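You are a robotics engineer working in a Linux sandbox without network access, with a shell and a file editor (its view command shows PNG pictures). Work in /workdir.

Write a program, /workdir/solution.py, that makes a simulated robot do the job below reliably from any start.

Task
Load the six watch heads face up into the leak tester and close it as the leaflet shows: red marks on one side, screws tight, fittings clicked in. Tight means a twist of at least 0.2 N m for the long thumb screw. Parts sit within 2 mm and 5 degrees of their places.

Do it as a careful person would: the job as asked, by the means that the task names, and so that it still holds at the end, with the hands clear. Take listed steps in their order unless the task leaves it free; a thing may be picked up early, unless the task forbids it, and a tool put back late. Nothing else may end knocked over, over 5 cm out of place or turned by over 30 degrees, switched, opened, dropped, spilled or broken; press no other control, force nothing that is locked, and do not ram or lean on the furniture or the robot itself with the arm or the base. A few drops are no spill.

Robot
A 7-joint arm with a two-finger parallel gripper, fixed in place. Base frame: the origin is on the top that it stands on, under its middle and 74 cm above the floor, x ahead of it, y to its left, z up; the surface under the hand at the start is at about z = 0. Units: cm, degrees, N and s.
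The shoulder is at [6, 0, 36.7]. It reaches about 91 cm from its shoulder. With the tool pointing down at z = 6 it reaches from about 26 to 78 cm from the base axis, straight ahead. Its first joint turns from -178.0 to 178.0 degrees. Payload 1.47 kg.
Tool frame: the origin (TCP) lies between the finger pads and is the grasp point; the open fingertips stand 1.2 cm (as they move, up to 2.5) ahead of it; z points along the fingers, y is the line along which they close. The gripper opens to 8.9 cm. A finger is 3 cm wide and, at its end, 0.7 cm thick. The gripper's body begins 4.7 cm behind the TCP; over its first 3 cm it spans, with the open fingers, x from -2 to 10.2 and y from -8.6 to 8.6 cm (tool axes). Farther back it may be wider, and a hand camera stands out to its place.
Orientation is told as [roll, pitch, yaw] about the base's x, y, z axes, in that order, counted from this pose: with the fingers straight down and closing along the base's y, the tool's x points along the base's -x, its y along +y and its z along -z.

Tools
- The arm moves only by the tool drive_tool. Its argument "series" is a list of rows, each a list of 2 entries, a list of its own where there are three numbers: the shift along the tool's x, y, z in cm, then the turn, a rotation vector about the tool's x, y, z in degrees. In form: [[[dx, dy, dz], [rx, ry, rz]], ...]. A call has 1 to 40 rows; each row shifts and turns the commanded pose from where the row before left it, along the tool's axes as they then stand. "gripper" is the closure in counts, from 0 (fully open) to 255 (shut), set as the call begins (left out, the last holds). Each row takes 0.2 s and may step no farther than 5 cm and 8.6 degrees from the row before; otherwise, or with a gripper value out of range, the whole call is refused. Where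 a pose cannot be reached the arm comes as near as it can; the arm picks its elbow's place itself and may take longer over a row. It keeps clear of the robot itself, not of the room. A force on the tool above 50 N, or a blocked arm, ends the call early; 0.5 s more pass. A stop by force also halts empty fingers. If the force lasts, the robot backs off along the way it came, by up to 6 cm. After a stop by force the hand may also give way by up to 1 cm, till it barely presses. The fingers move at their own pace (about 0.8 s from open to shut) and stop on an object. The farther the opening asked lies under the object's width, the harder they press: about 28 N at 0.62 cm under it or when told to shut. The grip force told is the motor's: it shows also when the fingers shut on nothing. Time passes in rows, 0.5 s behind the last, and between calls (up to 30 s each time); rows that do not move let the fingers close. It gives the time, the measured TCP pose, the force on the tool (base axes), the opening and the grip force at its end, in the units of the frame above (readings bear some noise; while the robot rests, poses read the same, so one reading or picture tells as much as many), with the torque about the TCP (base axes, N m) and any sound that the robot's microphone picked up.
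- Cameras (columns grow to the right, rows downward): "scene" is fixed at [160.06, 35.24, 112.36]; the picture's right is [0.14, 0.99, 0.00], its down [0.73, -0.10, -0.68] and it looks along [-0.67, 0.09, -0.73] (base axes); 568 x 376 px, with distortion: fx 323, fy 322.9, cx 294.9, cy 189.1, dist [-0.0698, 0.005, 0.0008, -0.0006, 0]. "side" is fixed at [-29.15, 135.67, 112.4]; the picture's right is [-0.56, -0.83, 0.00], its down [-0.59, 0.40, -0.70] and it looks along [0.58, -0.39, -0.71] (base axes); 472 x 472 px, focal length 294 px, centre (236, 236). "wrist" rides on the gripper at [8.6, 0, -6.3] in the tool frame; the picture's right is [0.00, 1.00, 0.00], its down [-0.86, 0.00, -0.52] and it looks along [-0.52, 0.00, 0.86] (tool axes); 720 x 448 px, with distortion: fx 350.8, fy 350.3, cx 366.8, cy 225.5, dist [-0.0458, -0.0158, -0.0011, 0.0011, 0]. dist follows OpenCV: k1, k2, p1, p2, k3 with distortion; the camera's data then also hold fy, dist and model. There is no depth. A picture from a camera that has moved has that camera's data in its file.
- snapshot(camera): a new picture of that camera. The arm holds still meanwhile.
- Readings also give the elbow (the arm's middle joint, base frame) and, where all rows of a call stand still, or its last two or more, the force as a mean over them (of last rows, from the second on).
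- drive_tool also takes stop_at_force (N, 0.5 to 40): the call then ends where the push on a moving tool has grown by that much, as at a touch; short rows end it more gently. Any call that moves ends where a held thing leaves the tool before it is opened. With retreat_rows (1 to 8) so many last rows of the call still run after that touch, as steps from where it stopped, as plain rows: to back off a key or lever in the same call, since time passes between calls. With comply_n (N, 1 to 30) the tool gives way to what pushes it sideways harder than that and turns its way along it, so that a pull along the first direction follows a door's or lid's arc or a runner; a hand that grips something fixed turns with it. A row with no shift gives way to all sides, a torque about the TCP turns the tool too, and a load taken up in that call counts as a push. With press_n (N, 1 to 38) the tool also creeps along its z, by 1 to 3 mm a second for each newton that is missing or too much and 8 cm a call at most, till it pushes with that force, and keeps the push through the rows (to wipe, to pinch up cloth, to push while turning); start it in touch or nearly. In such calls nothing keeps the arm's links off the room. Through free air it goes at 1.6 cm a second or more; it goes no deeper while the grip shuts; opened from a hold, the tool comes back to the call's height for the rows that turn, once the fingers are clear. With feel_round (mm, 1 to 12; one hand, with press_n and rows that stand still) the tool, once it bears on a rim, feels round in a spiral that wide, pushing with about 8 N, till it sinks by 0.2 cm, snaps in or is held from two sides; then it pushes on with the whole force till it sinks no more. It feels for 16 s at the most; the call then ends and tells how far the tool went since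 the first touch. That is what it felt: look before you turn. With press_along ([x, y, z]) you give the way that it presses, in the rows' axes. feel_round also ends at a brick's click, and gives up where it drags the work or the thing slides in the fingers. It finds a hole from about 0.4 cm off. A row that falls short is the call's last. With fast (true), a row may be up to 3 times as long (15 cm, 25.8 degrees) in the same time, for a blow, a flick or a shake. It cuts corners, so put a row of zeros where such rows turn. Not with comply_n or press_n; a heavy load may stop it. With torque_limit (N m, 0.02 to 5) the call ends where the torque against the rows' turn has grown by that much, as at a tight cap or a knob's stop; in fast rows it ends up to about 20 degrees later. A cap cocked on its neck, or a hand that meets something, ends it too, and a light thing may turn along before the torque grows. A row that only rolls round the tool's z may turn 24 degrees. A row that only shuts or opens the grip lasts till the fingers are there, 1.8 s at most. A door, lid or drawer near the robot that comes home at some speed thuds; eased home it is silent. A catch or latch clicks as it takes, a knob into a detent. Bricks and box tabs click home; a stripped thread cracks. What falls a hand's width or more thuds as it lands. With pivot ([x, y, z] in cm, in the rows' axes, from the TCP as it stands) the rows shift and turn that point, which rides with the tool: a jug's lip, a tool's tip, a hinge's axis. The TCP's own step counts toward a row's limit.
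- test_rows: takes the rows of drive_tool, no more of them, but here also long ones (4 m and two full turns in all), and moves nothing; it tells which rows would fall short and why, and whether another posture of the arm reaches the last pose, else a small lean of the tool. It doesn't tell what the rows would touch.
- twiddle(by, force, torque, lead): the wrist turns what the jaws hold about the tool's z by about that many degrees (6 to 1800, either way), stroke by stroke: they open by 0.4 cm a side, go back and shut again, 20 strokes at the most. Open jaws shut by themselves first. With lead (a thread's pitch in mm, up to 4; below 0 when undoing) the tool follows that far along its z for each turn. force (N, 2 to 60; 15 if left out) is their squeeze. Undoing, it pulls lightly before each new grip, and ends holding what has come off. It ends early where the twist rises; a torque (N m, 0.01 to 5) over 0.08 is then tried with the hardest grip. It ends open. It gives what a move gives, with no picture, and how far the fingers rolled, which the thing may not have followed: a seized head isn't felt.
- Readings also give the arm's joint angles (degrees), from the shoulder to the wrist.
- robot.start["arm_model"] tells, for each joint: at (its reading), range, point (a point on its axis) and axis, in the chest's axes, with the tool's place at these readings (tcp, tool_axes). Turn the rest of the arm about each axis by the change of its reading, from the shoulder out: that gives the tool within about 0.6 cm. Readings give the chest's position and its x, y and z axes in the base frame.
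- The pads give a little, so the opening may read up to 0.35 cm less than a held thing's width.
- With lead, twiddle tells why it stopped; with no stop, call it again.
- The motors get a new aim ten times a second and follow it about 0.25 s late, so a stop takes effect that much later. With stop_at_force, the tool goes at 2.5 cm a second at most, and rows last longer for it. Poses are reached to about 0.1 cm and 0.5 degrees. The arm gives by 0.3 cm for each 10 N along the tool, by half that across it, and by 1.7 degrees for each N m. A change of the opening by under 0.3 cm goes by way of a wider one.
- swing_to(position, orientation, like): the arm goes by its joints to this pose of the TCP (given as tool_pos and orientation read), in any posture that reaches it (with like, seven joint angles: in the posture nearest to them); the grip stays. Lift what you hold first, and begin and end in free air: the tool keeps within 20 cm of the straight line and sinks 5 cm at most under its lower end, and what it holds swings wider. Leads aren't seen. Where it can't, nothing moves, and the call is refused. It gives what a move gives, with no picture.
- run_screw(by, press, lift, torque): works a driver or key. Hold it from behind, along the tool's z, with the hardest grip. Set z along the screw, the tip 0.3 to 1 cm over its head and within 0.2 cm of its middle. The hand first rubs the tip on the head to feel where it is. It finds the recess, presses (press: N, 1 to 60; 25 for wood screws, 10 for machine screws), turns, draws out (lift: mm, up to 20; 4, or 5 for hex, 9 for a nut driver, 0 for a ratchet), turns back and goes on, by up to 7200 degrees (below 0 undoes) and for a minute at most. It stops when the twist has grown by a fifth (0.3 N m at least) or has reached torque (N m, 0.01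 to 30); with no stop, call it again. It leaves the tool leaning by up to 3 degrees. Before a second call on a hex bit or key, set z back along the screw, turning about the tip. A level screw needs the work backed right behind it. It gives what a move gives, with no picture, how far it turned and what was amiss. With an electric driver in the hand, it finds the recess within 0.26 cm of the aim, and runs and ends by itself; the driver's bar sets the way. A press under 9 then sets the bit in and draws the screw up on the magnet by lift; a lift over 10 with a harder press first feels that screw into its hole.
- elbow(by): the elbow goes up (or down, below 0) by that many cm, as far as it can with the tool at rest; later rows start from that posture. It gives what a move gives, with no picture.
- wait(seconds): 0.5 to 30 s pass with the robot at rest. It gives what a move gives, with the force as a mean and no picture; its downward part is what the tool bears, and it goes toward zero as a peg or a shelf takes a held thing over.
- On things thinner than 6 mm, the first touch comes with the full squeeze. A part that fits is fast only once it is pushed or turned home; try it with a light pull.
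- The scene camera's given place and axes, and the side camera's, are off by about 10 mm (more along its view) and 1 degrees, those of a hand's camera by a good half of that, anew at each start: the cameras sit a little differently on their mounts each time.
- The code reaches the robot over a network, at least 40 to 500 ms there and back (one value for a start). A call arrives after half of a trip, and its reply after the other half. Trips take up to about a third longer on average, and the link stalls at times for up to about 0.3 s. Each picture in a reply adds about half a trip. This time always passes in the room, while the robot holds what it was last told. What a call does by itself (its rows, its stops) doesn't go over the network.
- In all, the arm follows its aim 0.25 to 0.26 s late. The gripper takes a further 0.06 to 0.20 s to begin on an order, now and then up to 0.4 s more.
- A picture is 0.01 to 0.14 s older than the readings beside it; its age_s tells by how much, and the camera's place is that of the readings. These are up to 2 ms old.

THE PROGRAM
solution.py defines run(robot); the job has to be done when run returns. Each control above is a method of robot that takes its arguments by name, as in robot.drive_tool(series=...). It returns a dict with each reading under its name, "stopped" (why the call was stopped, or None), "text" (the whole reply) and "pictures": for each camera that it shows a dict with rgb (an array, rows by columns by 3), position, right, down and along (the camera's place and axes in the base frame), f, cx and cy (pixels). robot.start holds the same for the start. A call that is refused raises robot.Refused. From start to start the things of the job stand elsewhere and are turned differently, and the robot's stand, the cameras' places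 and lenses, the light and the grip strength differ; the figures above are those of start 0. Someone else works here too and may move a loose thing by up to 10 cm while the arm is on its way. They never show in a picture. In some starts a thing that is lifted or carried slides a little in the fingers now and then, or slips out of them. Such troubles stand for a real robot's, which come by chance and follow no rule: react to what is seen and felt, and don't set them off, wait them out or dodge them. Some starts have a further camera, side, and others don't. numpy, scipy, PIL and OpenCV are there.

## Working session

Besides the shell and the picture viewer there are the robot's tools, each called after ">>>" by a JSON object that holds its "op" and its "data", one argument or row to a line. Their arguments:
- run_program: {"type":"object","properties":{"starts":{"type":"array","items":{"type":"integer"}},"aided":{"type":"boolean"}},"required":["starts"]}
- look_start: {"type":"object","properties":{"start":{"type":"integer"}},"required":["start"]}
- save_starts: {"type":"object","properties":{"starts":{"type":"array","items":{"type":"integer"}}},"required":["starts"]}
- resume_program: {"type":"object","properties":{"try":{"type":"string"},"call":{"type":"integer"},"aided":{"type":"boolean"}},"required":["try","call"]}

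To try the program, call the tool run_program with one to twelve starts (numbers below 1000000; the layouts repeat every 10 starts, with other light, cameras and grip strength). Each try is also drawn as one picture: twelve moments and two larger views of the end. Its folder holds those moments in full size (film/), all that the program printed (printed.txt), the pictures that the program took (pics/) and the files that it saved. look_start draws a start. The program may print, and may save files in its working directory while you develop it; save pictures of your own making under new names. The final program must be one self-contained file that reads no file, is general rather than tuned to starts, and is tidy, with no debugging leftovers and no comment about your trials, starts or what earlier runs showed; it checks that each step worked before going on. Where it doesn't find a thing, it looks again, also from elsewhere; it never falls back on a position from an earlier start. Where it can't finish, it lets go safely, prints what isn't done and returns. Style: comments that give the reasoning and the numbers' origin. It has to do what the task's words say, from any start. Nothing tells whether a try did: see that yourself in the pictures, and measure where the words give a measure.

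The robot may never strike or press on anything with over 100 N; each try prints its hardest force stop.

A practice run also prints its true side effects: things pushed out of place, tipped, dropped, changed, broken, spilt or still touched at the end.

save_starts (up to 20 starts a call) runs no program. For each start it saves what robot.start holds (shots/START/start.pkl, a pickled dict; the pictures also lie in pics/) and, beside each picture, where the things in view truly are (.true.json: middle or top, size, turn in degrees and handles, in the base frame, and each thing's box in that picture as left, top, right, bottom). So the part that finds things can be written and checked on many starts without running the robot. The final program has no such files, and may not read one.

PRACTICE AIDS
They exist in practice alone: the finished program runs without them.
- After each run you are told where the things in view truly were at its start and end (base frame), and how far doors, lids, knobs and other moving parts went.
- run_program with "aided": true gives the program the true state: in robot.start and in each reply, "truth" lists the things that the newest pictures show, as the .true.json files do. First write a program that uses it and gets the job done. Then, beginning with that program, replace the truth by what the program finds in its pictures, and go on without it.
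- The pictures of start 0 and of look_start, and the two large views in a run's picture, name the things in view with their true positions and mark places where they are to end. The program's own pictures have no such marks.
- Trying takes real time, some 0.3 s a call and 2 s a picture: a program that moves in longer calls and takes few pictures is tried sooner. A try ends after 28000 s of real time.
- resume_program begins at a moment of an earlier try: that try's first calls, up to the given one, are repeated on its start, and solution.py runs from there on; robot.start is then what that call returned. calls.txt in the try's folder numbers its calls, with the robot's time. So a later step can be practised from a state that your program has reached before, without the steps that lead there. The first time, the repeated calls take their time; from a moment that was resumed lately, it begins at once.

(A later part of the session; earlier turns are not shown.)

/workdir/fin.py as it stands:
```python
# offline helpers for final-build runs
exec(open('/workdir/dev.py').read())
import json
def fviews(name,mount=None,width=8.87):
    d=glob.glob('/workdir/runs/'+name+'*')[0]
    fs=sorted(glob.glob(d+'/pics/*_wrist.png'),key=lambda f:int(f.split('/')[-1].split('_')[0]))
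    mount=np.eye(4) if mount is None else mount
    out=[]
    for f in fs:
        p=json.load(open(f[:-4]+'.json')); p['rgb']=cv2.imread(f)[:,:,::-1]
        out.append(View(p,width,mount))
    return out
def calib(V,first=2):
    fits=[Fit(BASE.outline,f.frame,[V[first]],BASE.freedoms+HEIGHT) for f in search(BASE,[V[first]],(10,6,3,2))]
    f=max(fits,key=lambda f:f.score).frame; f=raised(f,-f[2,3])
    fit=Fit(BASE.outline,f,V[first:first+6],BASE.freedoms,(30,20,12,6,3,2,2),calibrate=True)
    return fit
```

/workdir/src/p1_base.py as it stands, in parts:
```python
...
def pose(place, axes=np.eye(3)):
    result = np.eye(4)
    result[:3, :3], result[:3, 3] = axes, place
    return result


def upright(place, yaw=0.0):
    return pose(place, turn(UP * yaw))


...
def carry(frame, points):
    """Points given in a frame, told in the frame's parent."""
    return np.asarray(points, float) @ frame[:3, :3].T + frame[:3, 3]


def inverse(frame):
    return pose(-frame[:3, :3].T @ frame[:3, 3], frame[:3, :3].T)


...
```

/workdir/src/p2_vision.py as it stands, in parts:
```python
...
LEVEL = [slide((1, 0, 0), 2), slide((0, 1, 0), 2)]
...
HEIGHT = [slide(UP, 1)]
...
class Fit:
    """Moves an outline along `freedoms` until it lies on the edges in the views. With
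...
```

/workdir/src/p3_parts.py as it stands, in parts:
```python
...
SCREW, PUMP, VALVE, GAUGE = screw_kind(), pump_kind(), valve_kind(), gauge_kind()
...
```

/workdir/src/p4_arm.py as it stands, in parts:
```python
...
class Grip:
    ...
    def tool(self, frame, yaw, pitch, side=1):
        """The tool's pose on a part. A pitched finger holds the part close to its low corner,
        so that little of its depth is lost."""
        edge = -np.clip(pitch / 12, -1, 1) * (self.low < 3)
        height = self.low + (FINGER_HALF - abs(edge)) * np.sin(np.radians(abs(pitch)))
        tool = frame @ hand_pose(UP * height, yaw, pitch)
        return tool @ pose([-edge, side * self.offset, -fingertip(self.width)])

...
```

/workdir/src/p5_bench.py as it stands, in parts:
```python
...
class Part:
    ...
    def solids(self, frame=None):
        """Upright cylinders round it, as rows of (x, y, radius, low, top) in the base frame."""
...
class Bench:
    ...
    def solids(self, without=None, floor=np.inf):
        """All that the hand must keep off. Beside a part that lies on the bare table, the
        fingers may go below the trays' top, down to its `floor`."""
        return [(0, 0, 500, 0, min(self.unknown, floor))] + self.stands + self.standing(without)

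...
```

View /workdir/v/racks.png

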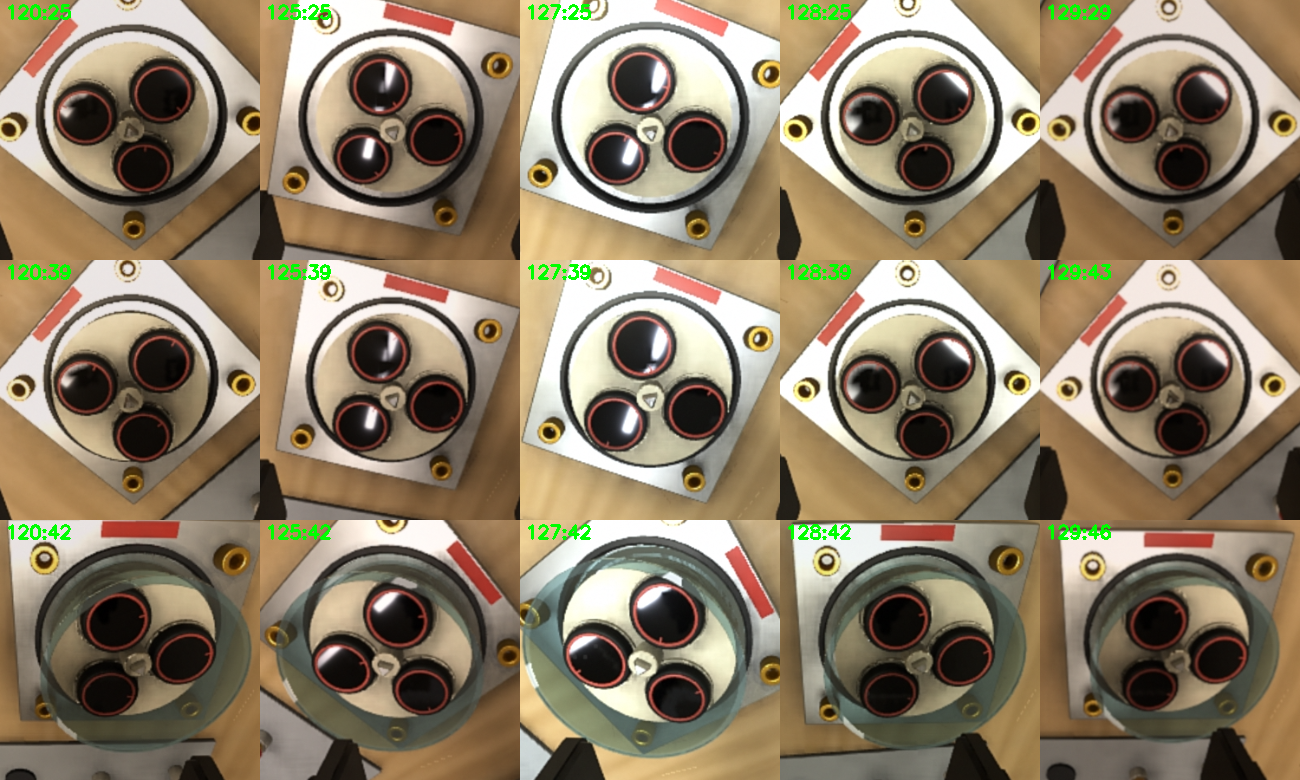

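```bash
cd /workdir && cat > v3.py <<'EOF'
__name__='x'
exec(open('/workdir/fin.py').read())
TRUE={120:(51,-9,180),121:(34,-36,0),122:(34,-36,0),123:(50.9,-9,180),124:(51,-9,180),125:(36,-26,90),126:(51,-9,179),127:(43.8,7,135),128:(51,-9,179),129:(51,-9,180)}
for s,(x,y,yaw) in TRUE.items():
    for first in (2,3,4,5,6):
        m=np.eye(4); V=fviews(f'044_start{s}',m)
        if V[first+1].tool[2,3]<30: break
    c=calib(V,first)
    lid=upright((x,y,5.6),yaw); seat=lid@pose((4,0,1.85))
    f=Fit(PUMP.outline,seat,[V[-1],V[-4],V[-7]],LEVEL+HEIGHT,(6,3,2),Part(GAUGE,lid@pose((0,0,2.3))).solids())
    print(s,'first',first,'pump',(f.frame-seat)[:3,3].round(2),'match %.2f'%f.match)
    if s in (122,123,125,126,127,128,129):
        B=inverse(upright((x,y,0),yaw))
        print('   ',' '.join(f"{k}:{','.join(str(int(round(a))) for a in carry(B,v.tool[:3,3]))}" for k,v in enumerate(V) if k>=12))
EOF
python3 v3.py; for d in runs/044*; do echo $d twiddles $(grep -c twiddle $d/calls.txt); done
```

```text
120 first 2 pump [ 0.03 -0.02 -0.01] match 0.96
121 first 2 pump [-0.02 -0.    0.04] match 0.85
122 first 2 pump [ 0.02 -0.   -0.  ] match 0.80
    12:-19,-10,10 13:-18,-11,19 14:-19,-11,19 15:-19,-10,14 16:-19,-10,14 17:-19,-10,10 18:0,0,7 19:0,0,11 20:18,-7,10 21:0,3,6 22:0,3,11 23:18,-15,10 24:-3,-1,6 25:-2,-1,10 26:26,-8,10 27:3,-1,6 28:3,-1,11 29:-1,0,12 30:0,1,12 31:-33,-10,10 32:-33,-12,19 33:-34,-11,19 34:-16,-8,13 35:-16,-8,14 36:-16,-9,10 37:-19,-10,6 38:-1,0,12 39:0,1,13 40:-19,-10,10 41:0,0,9 42:0,0,13 43:26,-15,10 44:0,3,8 45:0,3,13 46:33,-8,10 47:-3,-1,8 48:-3,-1,13 49:33,-16,10 50:2,-1,8 51:3,-1,13 52:-1,0,14 53:0,1,14 54:-14,7,13 55:5,3,13 56:5,3,14 57:-34,4,11 58:0,0,12 59:0,0,17 60:18,7,15 61:6,6,17 62:5,5,17 63:24,7,15 64:-5,-5,17 65:-5,-5,17 66:29,6,15 67:6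,-6,17 68:6,-5,17 69:35,6,15 70:-6,5,17 71:-5,5,17 72:5,5,17 73:5,5,17 74:-5,-5,17 75:-5,-5,17 76:5,5,16 77:5,5,16 78:5,-5,17 79:5,-5,17 80:-5,5,17 81:-5,6,17 82:-5,-6,16 83:-5,-5,16 84:5,5,16 85:5,6,16 86:5,-5,16 87:5,-5,16 88:5,-5,16 89:34,-1,12 90:4,0,15 91:4,0,19 92:4,0,19 93:18,0,11 94:-4,0,13 95:-4,0,18 96:-4,0,18 97:26,0,11 98:0,0,14 99:0,0,18
123 first 2 pump [-0.22  0.02 -0.07] match 1.00
    12:19,-4,22 13:21,3,23 14:27,0,17 15:30,4,17 16:-21,-13,10 17:0,0,7 18:0,0,11 19:16,-7,10 20:3,-1,6 21:3,-2,11 22:16,-14,10 23:0,3,6 24:0,3,11 25:24,-7,10 26:-2,-1,6 27:-2,-1,11 28:1,0,12 29:1,-1,12 30:-35,-13,10 31:0,0,9 32:0,0,13 33:24,-14,10 34:2,-1,7 35:3,-1,12 36:31,-7,10 37:0,3,8 38:0,3,13 39:31,-14,10 40:-2,-1,8 41:-2,-1,13 42:1,1,14 43:1,-1,14 44:-20,-4,13 45:0,-5,13 46:0,-5,14 47:-35,2,11 48:1,0,12 49:1,0,17 50:15,8,15 51:5,5,17 52:5,5,17 53:21,8,15 54:-5,-5,17 55:-5,-5,17 56:26,8,15 57:5,-5,17 58:6,-6,17 59:32,8,15 60:-4,6,17 61:-5,4,17 62:28,9,18 63:32,12,18 64:20,11,19 65:20,12,19 66:10,11,14 67:10,11,14 68:7,11,11 69:-20,8,20 70:-20,9,20 71:-18,5,14 72:-18,4,14 73:-20,1,10 74:-6,7,16 75:-6,7,17 76:5,5,17 77:6,5,17 78:-5,-6,17 79:-5,-5,17 80:5,5,17 81:5,6,16 82:5,-5,17 83:5,-5,17 84:-5,5,17 85:-5,5,17 86:-5,-5,17 87:-5,-5,16 88:5,5,16 89:5,5,16 90:5,-5,16 91:5,-5,16 92:5,-5,16 93:31,0,12 94:4,0,14 95:4,0,19 96:4,0,19 97:16,0,11 98:-4,0,14 99:-4,0,18 100:-4,0,18 101:23,1,11 102:0,0,14 103:0,0,18
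124 first 2 pump [0.02 0.04 0.  ] match 0.99
125 first 2 pump [-0.09 -0.09  0.09] match 0.84
    12:-21,-9,10 13:0,0,6 14:0,0,11 15:17,-9,10 16:0,3,6 17:0,3,11 18:17,-16,10 19:-3,-1,6 20:-2,-2,11 21:24,-8,10 22:3,-1,6 23:2,-1,11 24:0,1,12 25:1,0,12 26:-36,-10,10 27:0,0,9 28:0,0,13 29:25,-16,10 30:0,3,8 31:0,3,12 32:32,-8,10 33:-3,-2,8 34:-2,-2,13 35:32,-15,10 36:3,-2,8 37:3,-1,13 38:0,1,14 39:1,0,14 40:-22,11,13 41:-4,3,13 42:-4,3,14 43:-36,5,11 44:0,0,12 45:0,0,16 46:15,6,15 47:5,5,17 48:5,5,17 49:21,6,15 50:-6,-5,17 51:-6,-6,18 52:26,6,15 53:5,-5,17 54:5,-5,17 55:32,7,15 56:-5,5,17 57:-6,6,17 58:6,5,17 59:6,5,17 60:-5,-5,17 61:-5,-5,17 62:5,5,16 63:5,6,16 64:5,5,16 65:5,5,16 66:5,-6,17 67:5,-5,17 68:-5,6,17 69:-5,5,17 70:-6,-5,16 71:-6,-5,16 72:5,6,16 73:5,6,16 74:5,-5,16 75:5,-5,16 76:5,-5,16 77:31,0,12 78:4,0,14 79:4,0,19 80:4,0,19 81:16,-1,11 82:-4,0,14 83:-4,0,18 84:-4,0,18 85:24,-1,11 86:0,1,20 87:1,0,20 88:25,-2,19 89:23,-2,19 90:15,-3,15 91:15,-3,15 92:14,-4,11 93:-1,0,14 94:-1,0,19
126 first 2 pump [-0.08  0.01  0.05] match 0.92
    12:19,-4,23 13:21,3,23 14:27,1,17 15:30,5,17 16:-19,-10,10 17:0,0,7 18:0,0,11 19:16,-7,10 20:15,-8,20 21:15,-6,20 22:19,-5,14 23:19,-5,14 24:19,-4,10 25:3,-2,6 26:3,-2,11 27:16,-14,10 28:0,3,6 29:0,3,11 30:24,-7,10 31:-3,-2,6 32:-3,-2,11 33:1,0,13 34:1,-1,13 35:-33,-11,10 36:0,0,9 37:0,0,13 38:24,-14,10 39:2,-1,8 40:2,-1,12 41:31,-7,10 42:0,2,8 43:0,3,13 44:31,-14,10 45:-2,-1,8 46:-2,-1,6 47:-2,-1,6 48:-2,-1,13 49:1,0,14 50:1,-1,14 51:-20,-1,13 52:0,-5,13 53:0,-5,14 54:-34,3,11 55:1,0,12 56:1,0,17 57:15,8,15 58:5,5,16 59:5,5,17 60:21,8,15 61:-5,-6,17 62:-5,-5,15 63:-5,-6,17 64:26,8,15 65:5,-5,17 66:6,-5,17 67:32,8,15 68:-6,6,17 69:-6,5,17 70:6,6,17 71:5,5,17 72:-5,-6,17 73:-5,-5,17 74:5,5,16 75:5,6,16 76:5,6,16 77:5,6,16 78:5,-5,16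 79:6,-5,17 80:-5,6,17 81:-5,5,17 82:-5,-6,16 83:-5,-6,16 84:6,5,16 85:5,5,16 86:5,-5,16 87:6,-5,16 88:6,-5,16 89:31,1,12 90:4,0,15 91:4,0,19 92:4,0,19 93:16,1,11 94:-4,0,14 95:-4,0,18 96:-4,0,18 97:24,1,11 98:0,0,14 99:0,0,18
127 first 2 pump [-0.04  0.01 -0.02] match 0.92
    12:-20,-10,10 13:0,0,7 14:0,0,11 15:20,-8,10 16:2,-1,6 17:2,-1,11 18:20,-15,10 19:0,3,6 20:0,3,11 21:27,-8,10 22:-3,-2,6 23:-2,-1,11 24:0,1,12 25:1,0,12 26:-35,-11,10 27:0,0,8 28:0,0,13 29:27,-15,10 30:2,-1,8 31:2,-1,13 32:35,-8,10 33:0,3,8 34:0,3,13 35:35,-15,10 36:-3,-1,8 37:-2,-1,13 38:0,1,14 39:1,0,14 40:-23,10,13 41:-4,3,13 42:-5,3,14 43:-36,4,11 44:0,0,12 45:0,0,16 46:19,6,15 47:5,5,17 48:5,5,17 49:25,6,15 50:-6,-6,17 51:-5,-5,17 52:30,7,15 53:5,-5,17 54:5,-5,17 55:36,7,15 56:-6,5,17 57:-5,6,17 58:5,5,17 59:5,5,17 60:-5,-5,17 61:-5,-5,17 62:5,5,16 63:5,5,16 64:5,5,16 65:6,5,16 66:5,-5,17 67:5,-5,17 68:-5,6,17 69:-5,5,17 70:-5,-5,16 71:-5,-5,16 72:5,5,16 73:5,5,16 74:5,-5,16 75:5,-5,16 76:5,-5,16 77:35,0,12 78:4,0,15 79:4,0,19 80:4,0,19 81:20,-1,11 82:-4,0,14 83:-4,0,18 84:-4,0,18 85:27,-1,11 86:0,0,14 87:0,0,18
128 first 2 pump [-0.04 -0.07  0.  ] match 0.94
    12:-21,-12,10 13:0,0,7 14:0,0,11 15:16,-8,10 16:3,-1,6 17:3,-1,11 18:17,-15,10 19:0,3,6 20:0,3,11 21:24,-7,10 22:-2,-1,6 23:-2,-2,11 24:1,1,12 25:1,-1,12 26:-35,-13,10 27:1,0,9 28:1,0,13 29:25,-14,10 30:3,-1,8 31:3,-1,12 32:31,-7,10 33:0,3,8 34:0,3,13 35:32,-13,10 36:-2,-1,8 37:-2,-1,13 38:1,1,14 39:1,-1,14 40:-21,-3,12 41:0,-5,13 42:0,-5,14 43:-35,2,11 44:1,0,12 45:1,0,17 46:14,6,15 47:5,6,17 48:5,6,17 49:19,7,15 50:-5,-5,17 51:-5,-5,17 52:25,8,15 53:5,-5,17 54:6,-5,17 55:31,8,15 56:-6,5,17 57:-6,5,17 58:5,6,17 59:5,6,17 60:-5,-5,17 61:-5,-5,17 62:5,6,16 63:5,6,16 64:5,6,16 65:5,6,16 66:6,-5,17 67:6,-5,17 68:-5,5,17 69:-5,5,17 70:-5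,-5,16 71:-5,-5,16 72:5,5,16 73:5,6,16 74:6,-5,16 75:5,-5,16 76:5,-5,16 77:31,1,12 78:4,0,15 79:4,0,19 80:4,0,19 81:16,0,11 82:-4,0,14 83:-4,0,18 84:-4,0,18 85:23,0,11 86:0,0,14 87:0,0,19
129 first 2 pump [ 0.03 -0.09 -0.03] match 0.94
    12:-18,-9,10 13:0,0,7 14:0,0,11 15:15,-9,10 16:2,-1,6 17:2,-1,4 18:2,-1,4 19:2,-1,4 20:2,-1,4 21:3,-1,11 22:15,-16,10 23:0,3,6 24:0,3,11 25:22,-9,10 26:-3,-2,6 27:-2,-1,11 28:1,1,13 29:1,-1,12 30:-33,-11,10 31:0,0,9 32:0,0,13 33:23,-16,10 34:2,-1,8 35:2,-1,13 36:30,-9,10 37:0,3,8 38:0,3,13 39:30,-15,10 40:-2,-1,8 41:-2,-1,13 42:1,1,14 43:1,-1,14 44:-21,1,12 45:0,-5,13 46:0,-5,14 47:-35,3,11 48:1,0,12 49:1,0,17 50:14,6,15 51:5,5,17 52:6,5,17 53:19,6,15 54:-5,-5,17 55:-5,-5,17 56:25,6,15 57:5,-5,17 58:5,-5,17 59:31,6,15 60:-6,6,17 61:-6,6,17 62:5,6,17 63:5,6,17 64:-5,-5,17 65:-5,-5,17 66:5,6,16 67:5,5,16 68:5,-5,17 69:5,-5,17 70:-5,5,17 71:-5,5,17 72:-5,-5,16 73:-5,-5,16 74:5,5,16 75:5,5,16 76:5,-5,16 77:5,-5,16 78:5,-5,16 79:30,-1,12 80:4,0,15 81:4,0,19 82:4,0,19 83:15,-1,11 84:-4,0,14 85:-4,0,18 86:-4,0,18 87:22,-1,11 88:0,0,14 89:0,0,19
runs/044_start120 twiddles 15
runs/044_start121 twiddles 15
runs/044_start122 twiddles 15
runs/044_start123 twiddles 15
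runs/044_start124 twiddles 15
runs/044_start125 twiddles 16
runs/044_start126 twiddles 16
runs/044_start127 twiddles 16
runs/044_start128 twiddles 16
runs/044_start129 twiddles 15
```

```bash
cd /workdir && cat > v4.py <<'EOF'
import cv2,numpy as np,glob
def mont(sel,out):
    ims=[]
    for s,ks in sel:
        fs=sorted(glob.glob(f'runs/044_start{s}/pics/*_wrist.png'),key=lambda f:int(f.split('/')[-1].split('_')[0]))
        for k in ks:
            im=cv2.resize(cv2.imread(fs[k]),None,fx=.5,fy=.5,interpolation=cv2.INTER_AREA); cv2.putText(im,f'{s}:{k}',(5,18),0,0.6,(0,255,0),2); ims.append(im)
    cv2.imwrite(out,np.vstack([np.hstack(ims[i:i+4]) for i in range(0,len(ims),4)]))
mont([(122,(11,12,13,17,31,32,36,37,38,39,40,41)),(126,(19,20,22,24))],'v/ev1.png')
mont([(123,(59,60,62,64,68,69,73,74)),(125,(85,86,88,92))],'v/ev2.png')
EOF
python3 v4.py; for s in 122:11 122:30 122:35 123:58 123:67 125:84 126:18; do python3 - $s <<'EOF'
import sys
s,k=sys.argv[1].split(':'); k=int(k)
L=[l.split() for l in open(f'/workdir/runs/044_start{s}/calls.txt')]
I=[i for i,l in enumerate(L) if l[-1]=='snapshot']
print(s,k+1,' '.join(l[1]+l[3][0] for l in L[I[k]:I[k+1]+1]))
EOF
done
```

```text
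122 12 55.8s 57.5d 59.4d 61.4d 62.6d 63.7d 64.8d 66.0d 67.2d 68.2d 69.4d 71.0d 72.2d 74.3d 74.4s
122 31 205.3s 206.8d 208.8d 210.8d 212.1d 213.1d 216.0d 217.2d 218.5d 219.7d 220.7d 222.1d 225.1d 226.0e 226.1s
122 36 244.4s 246.1d 248.1d 250.1d 251.3d 252.3d 253.7d 253.8s
123 59 469.9s 471.4d 473.4d 475.4d 476.8d 479.0d 482.4d 483.6d 484.8d 485.8d 487.3d 489.7d 490.9e 491.0s
123 68 538.9s 540.4d 543.2d 545.2d 546.4d 548.6d 551.8d 554.6d 555.8d 557.0d 558.0d 559.5d 562.3d 562.4s
125 85 1463.4s 1464.7d 1466.8d 1468.9d 1470.7d 1471.9d 1475.1d 1476.6d 1477.8d 1479.0d 1480.2d 1482.9d 1483.9e 1484.1s
126 19 108.4s 109.9d 111.9d 114.2d 115.0d 116.3d 117.3d 118.9d 121.1d 121.3s
```

View /workdir/v/ev1.png

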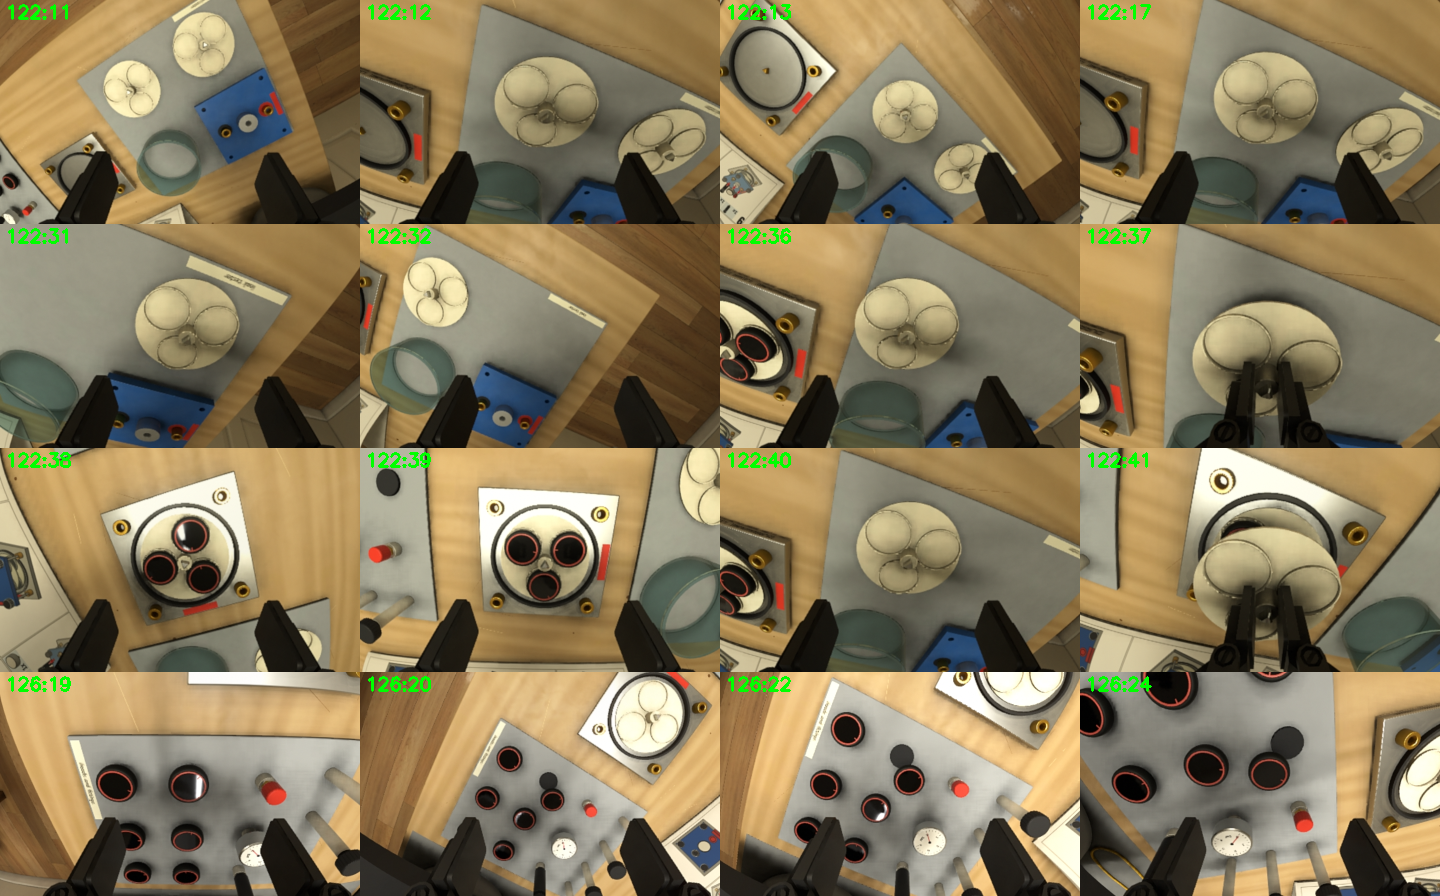

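View /workdir/v/ev2.png

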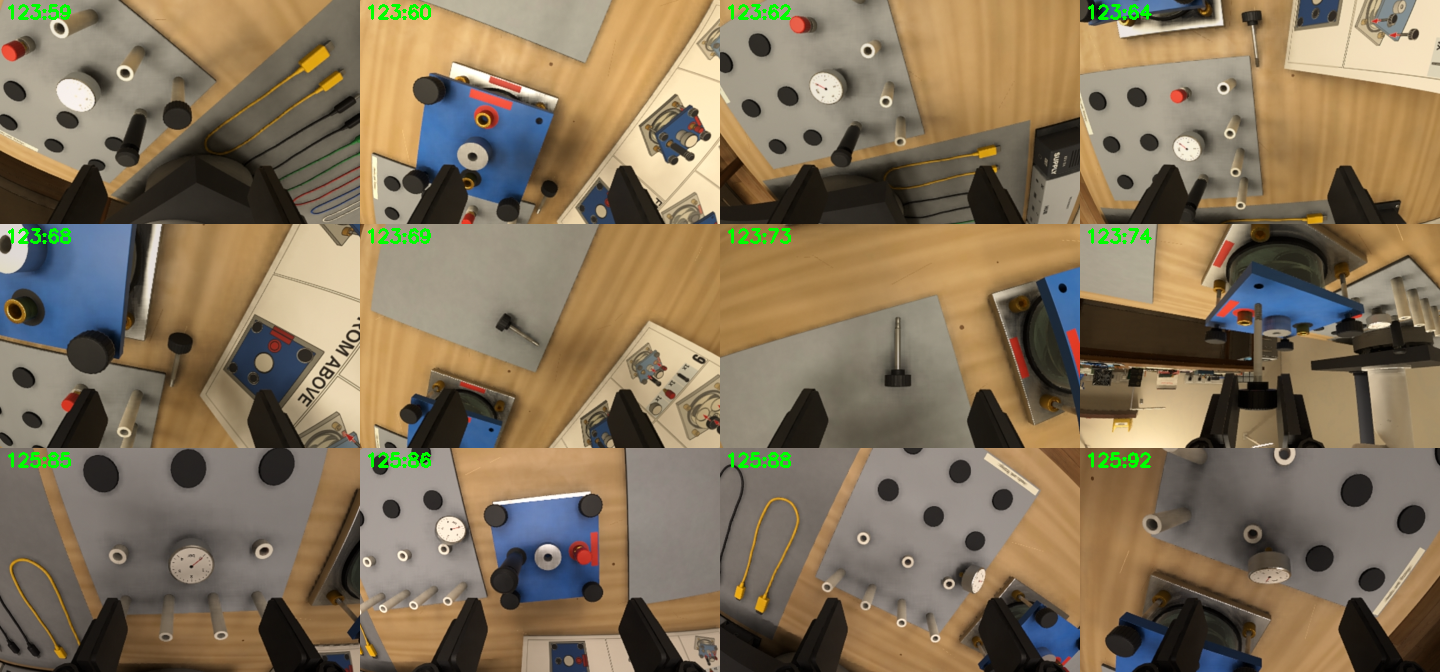

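```bash
cd /workdir && cmp solution.py runs/044_start129/solution.py && echo "same as tested"; grep -nE 'open\(|pickle|truth|note\(|imwrite|^import|^from|print\(' solution.py; grep -niE '(#|""").*(trial|earlier run|start [0-9]|debug|todo)' solution.py
```

```text
same as tested
7:import contextlib
8:import functools
9:import itertools
10:import re
12:import cv2
13:import numpy as np
14:from scipy.ndimage import gaussian_filter1d
15:from scipy.spatial.transform import Rotation
1885:        print(f"Stopped: {trouble}.")
1888:        print("Not done: " + "; ".join(name for name, _ in steps) + ".")
1890:        print("The leak tester is loaded and closed.")
```

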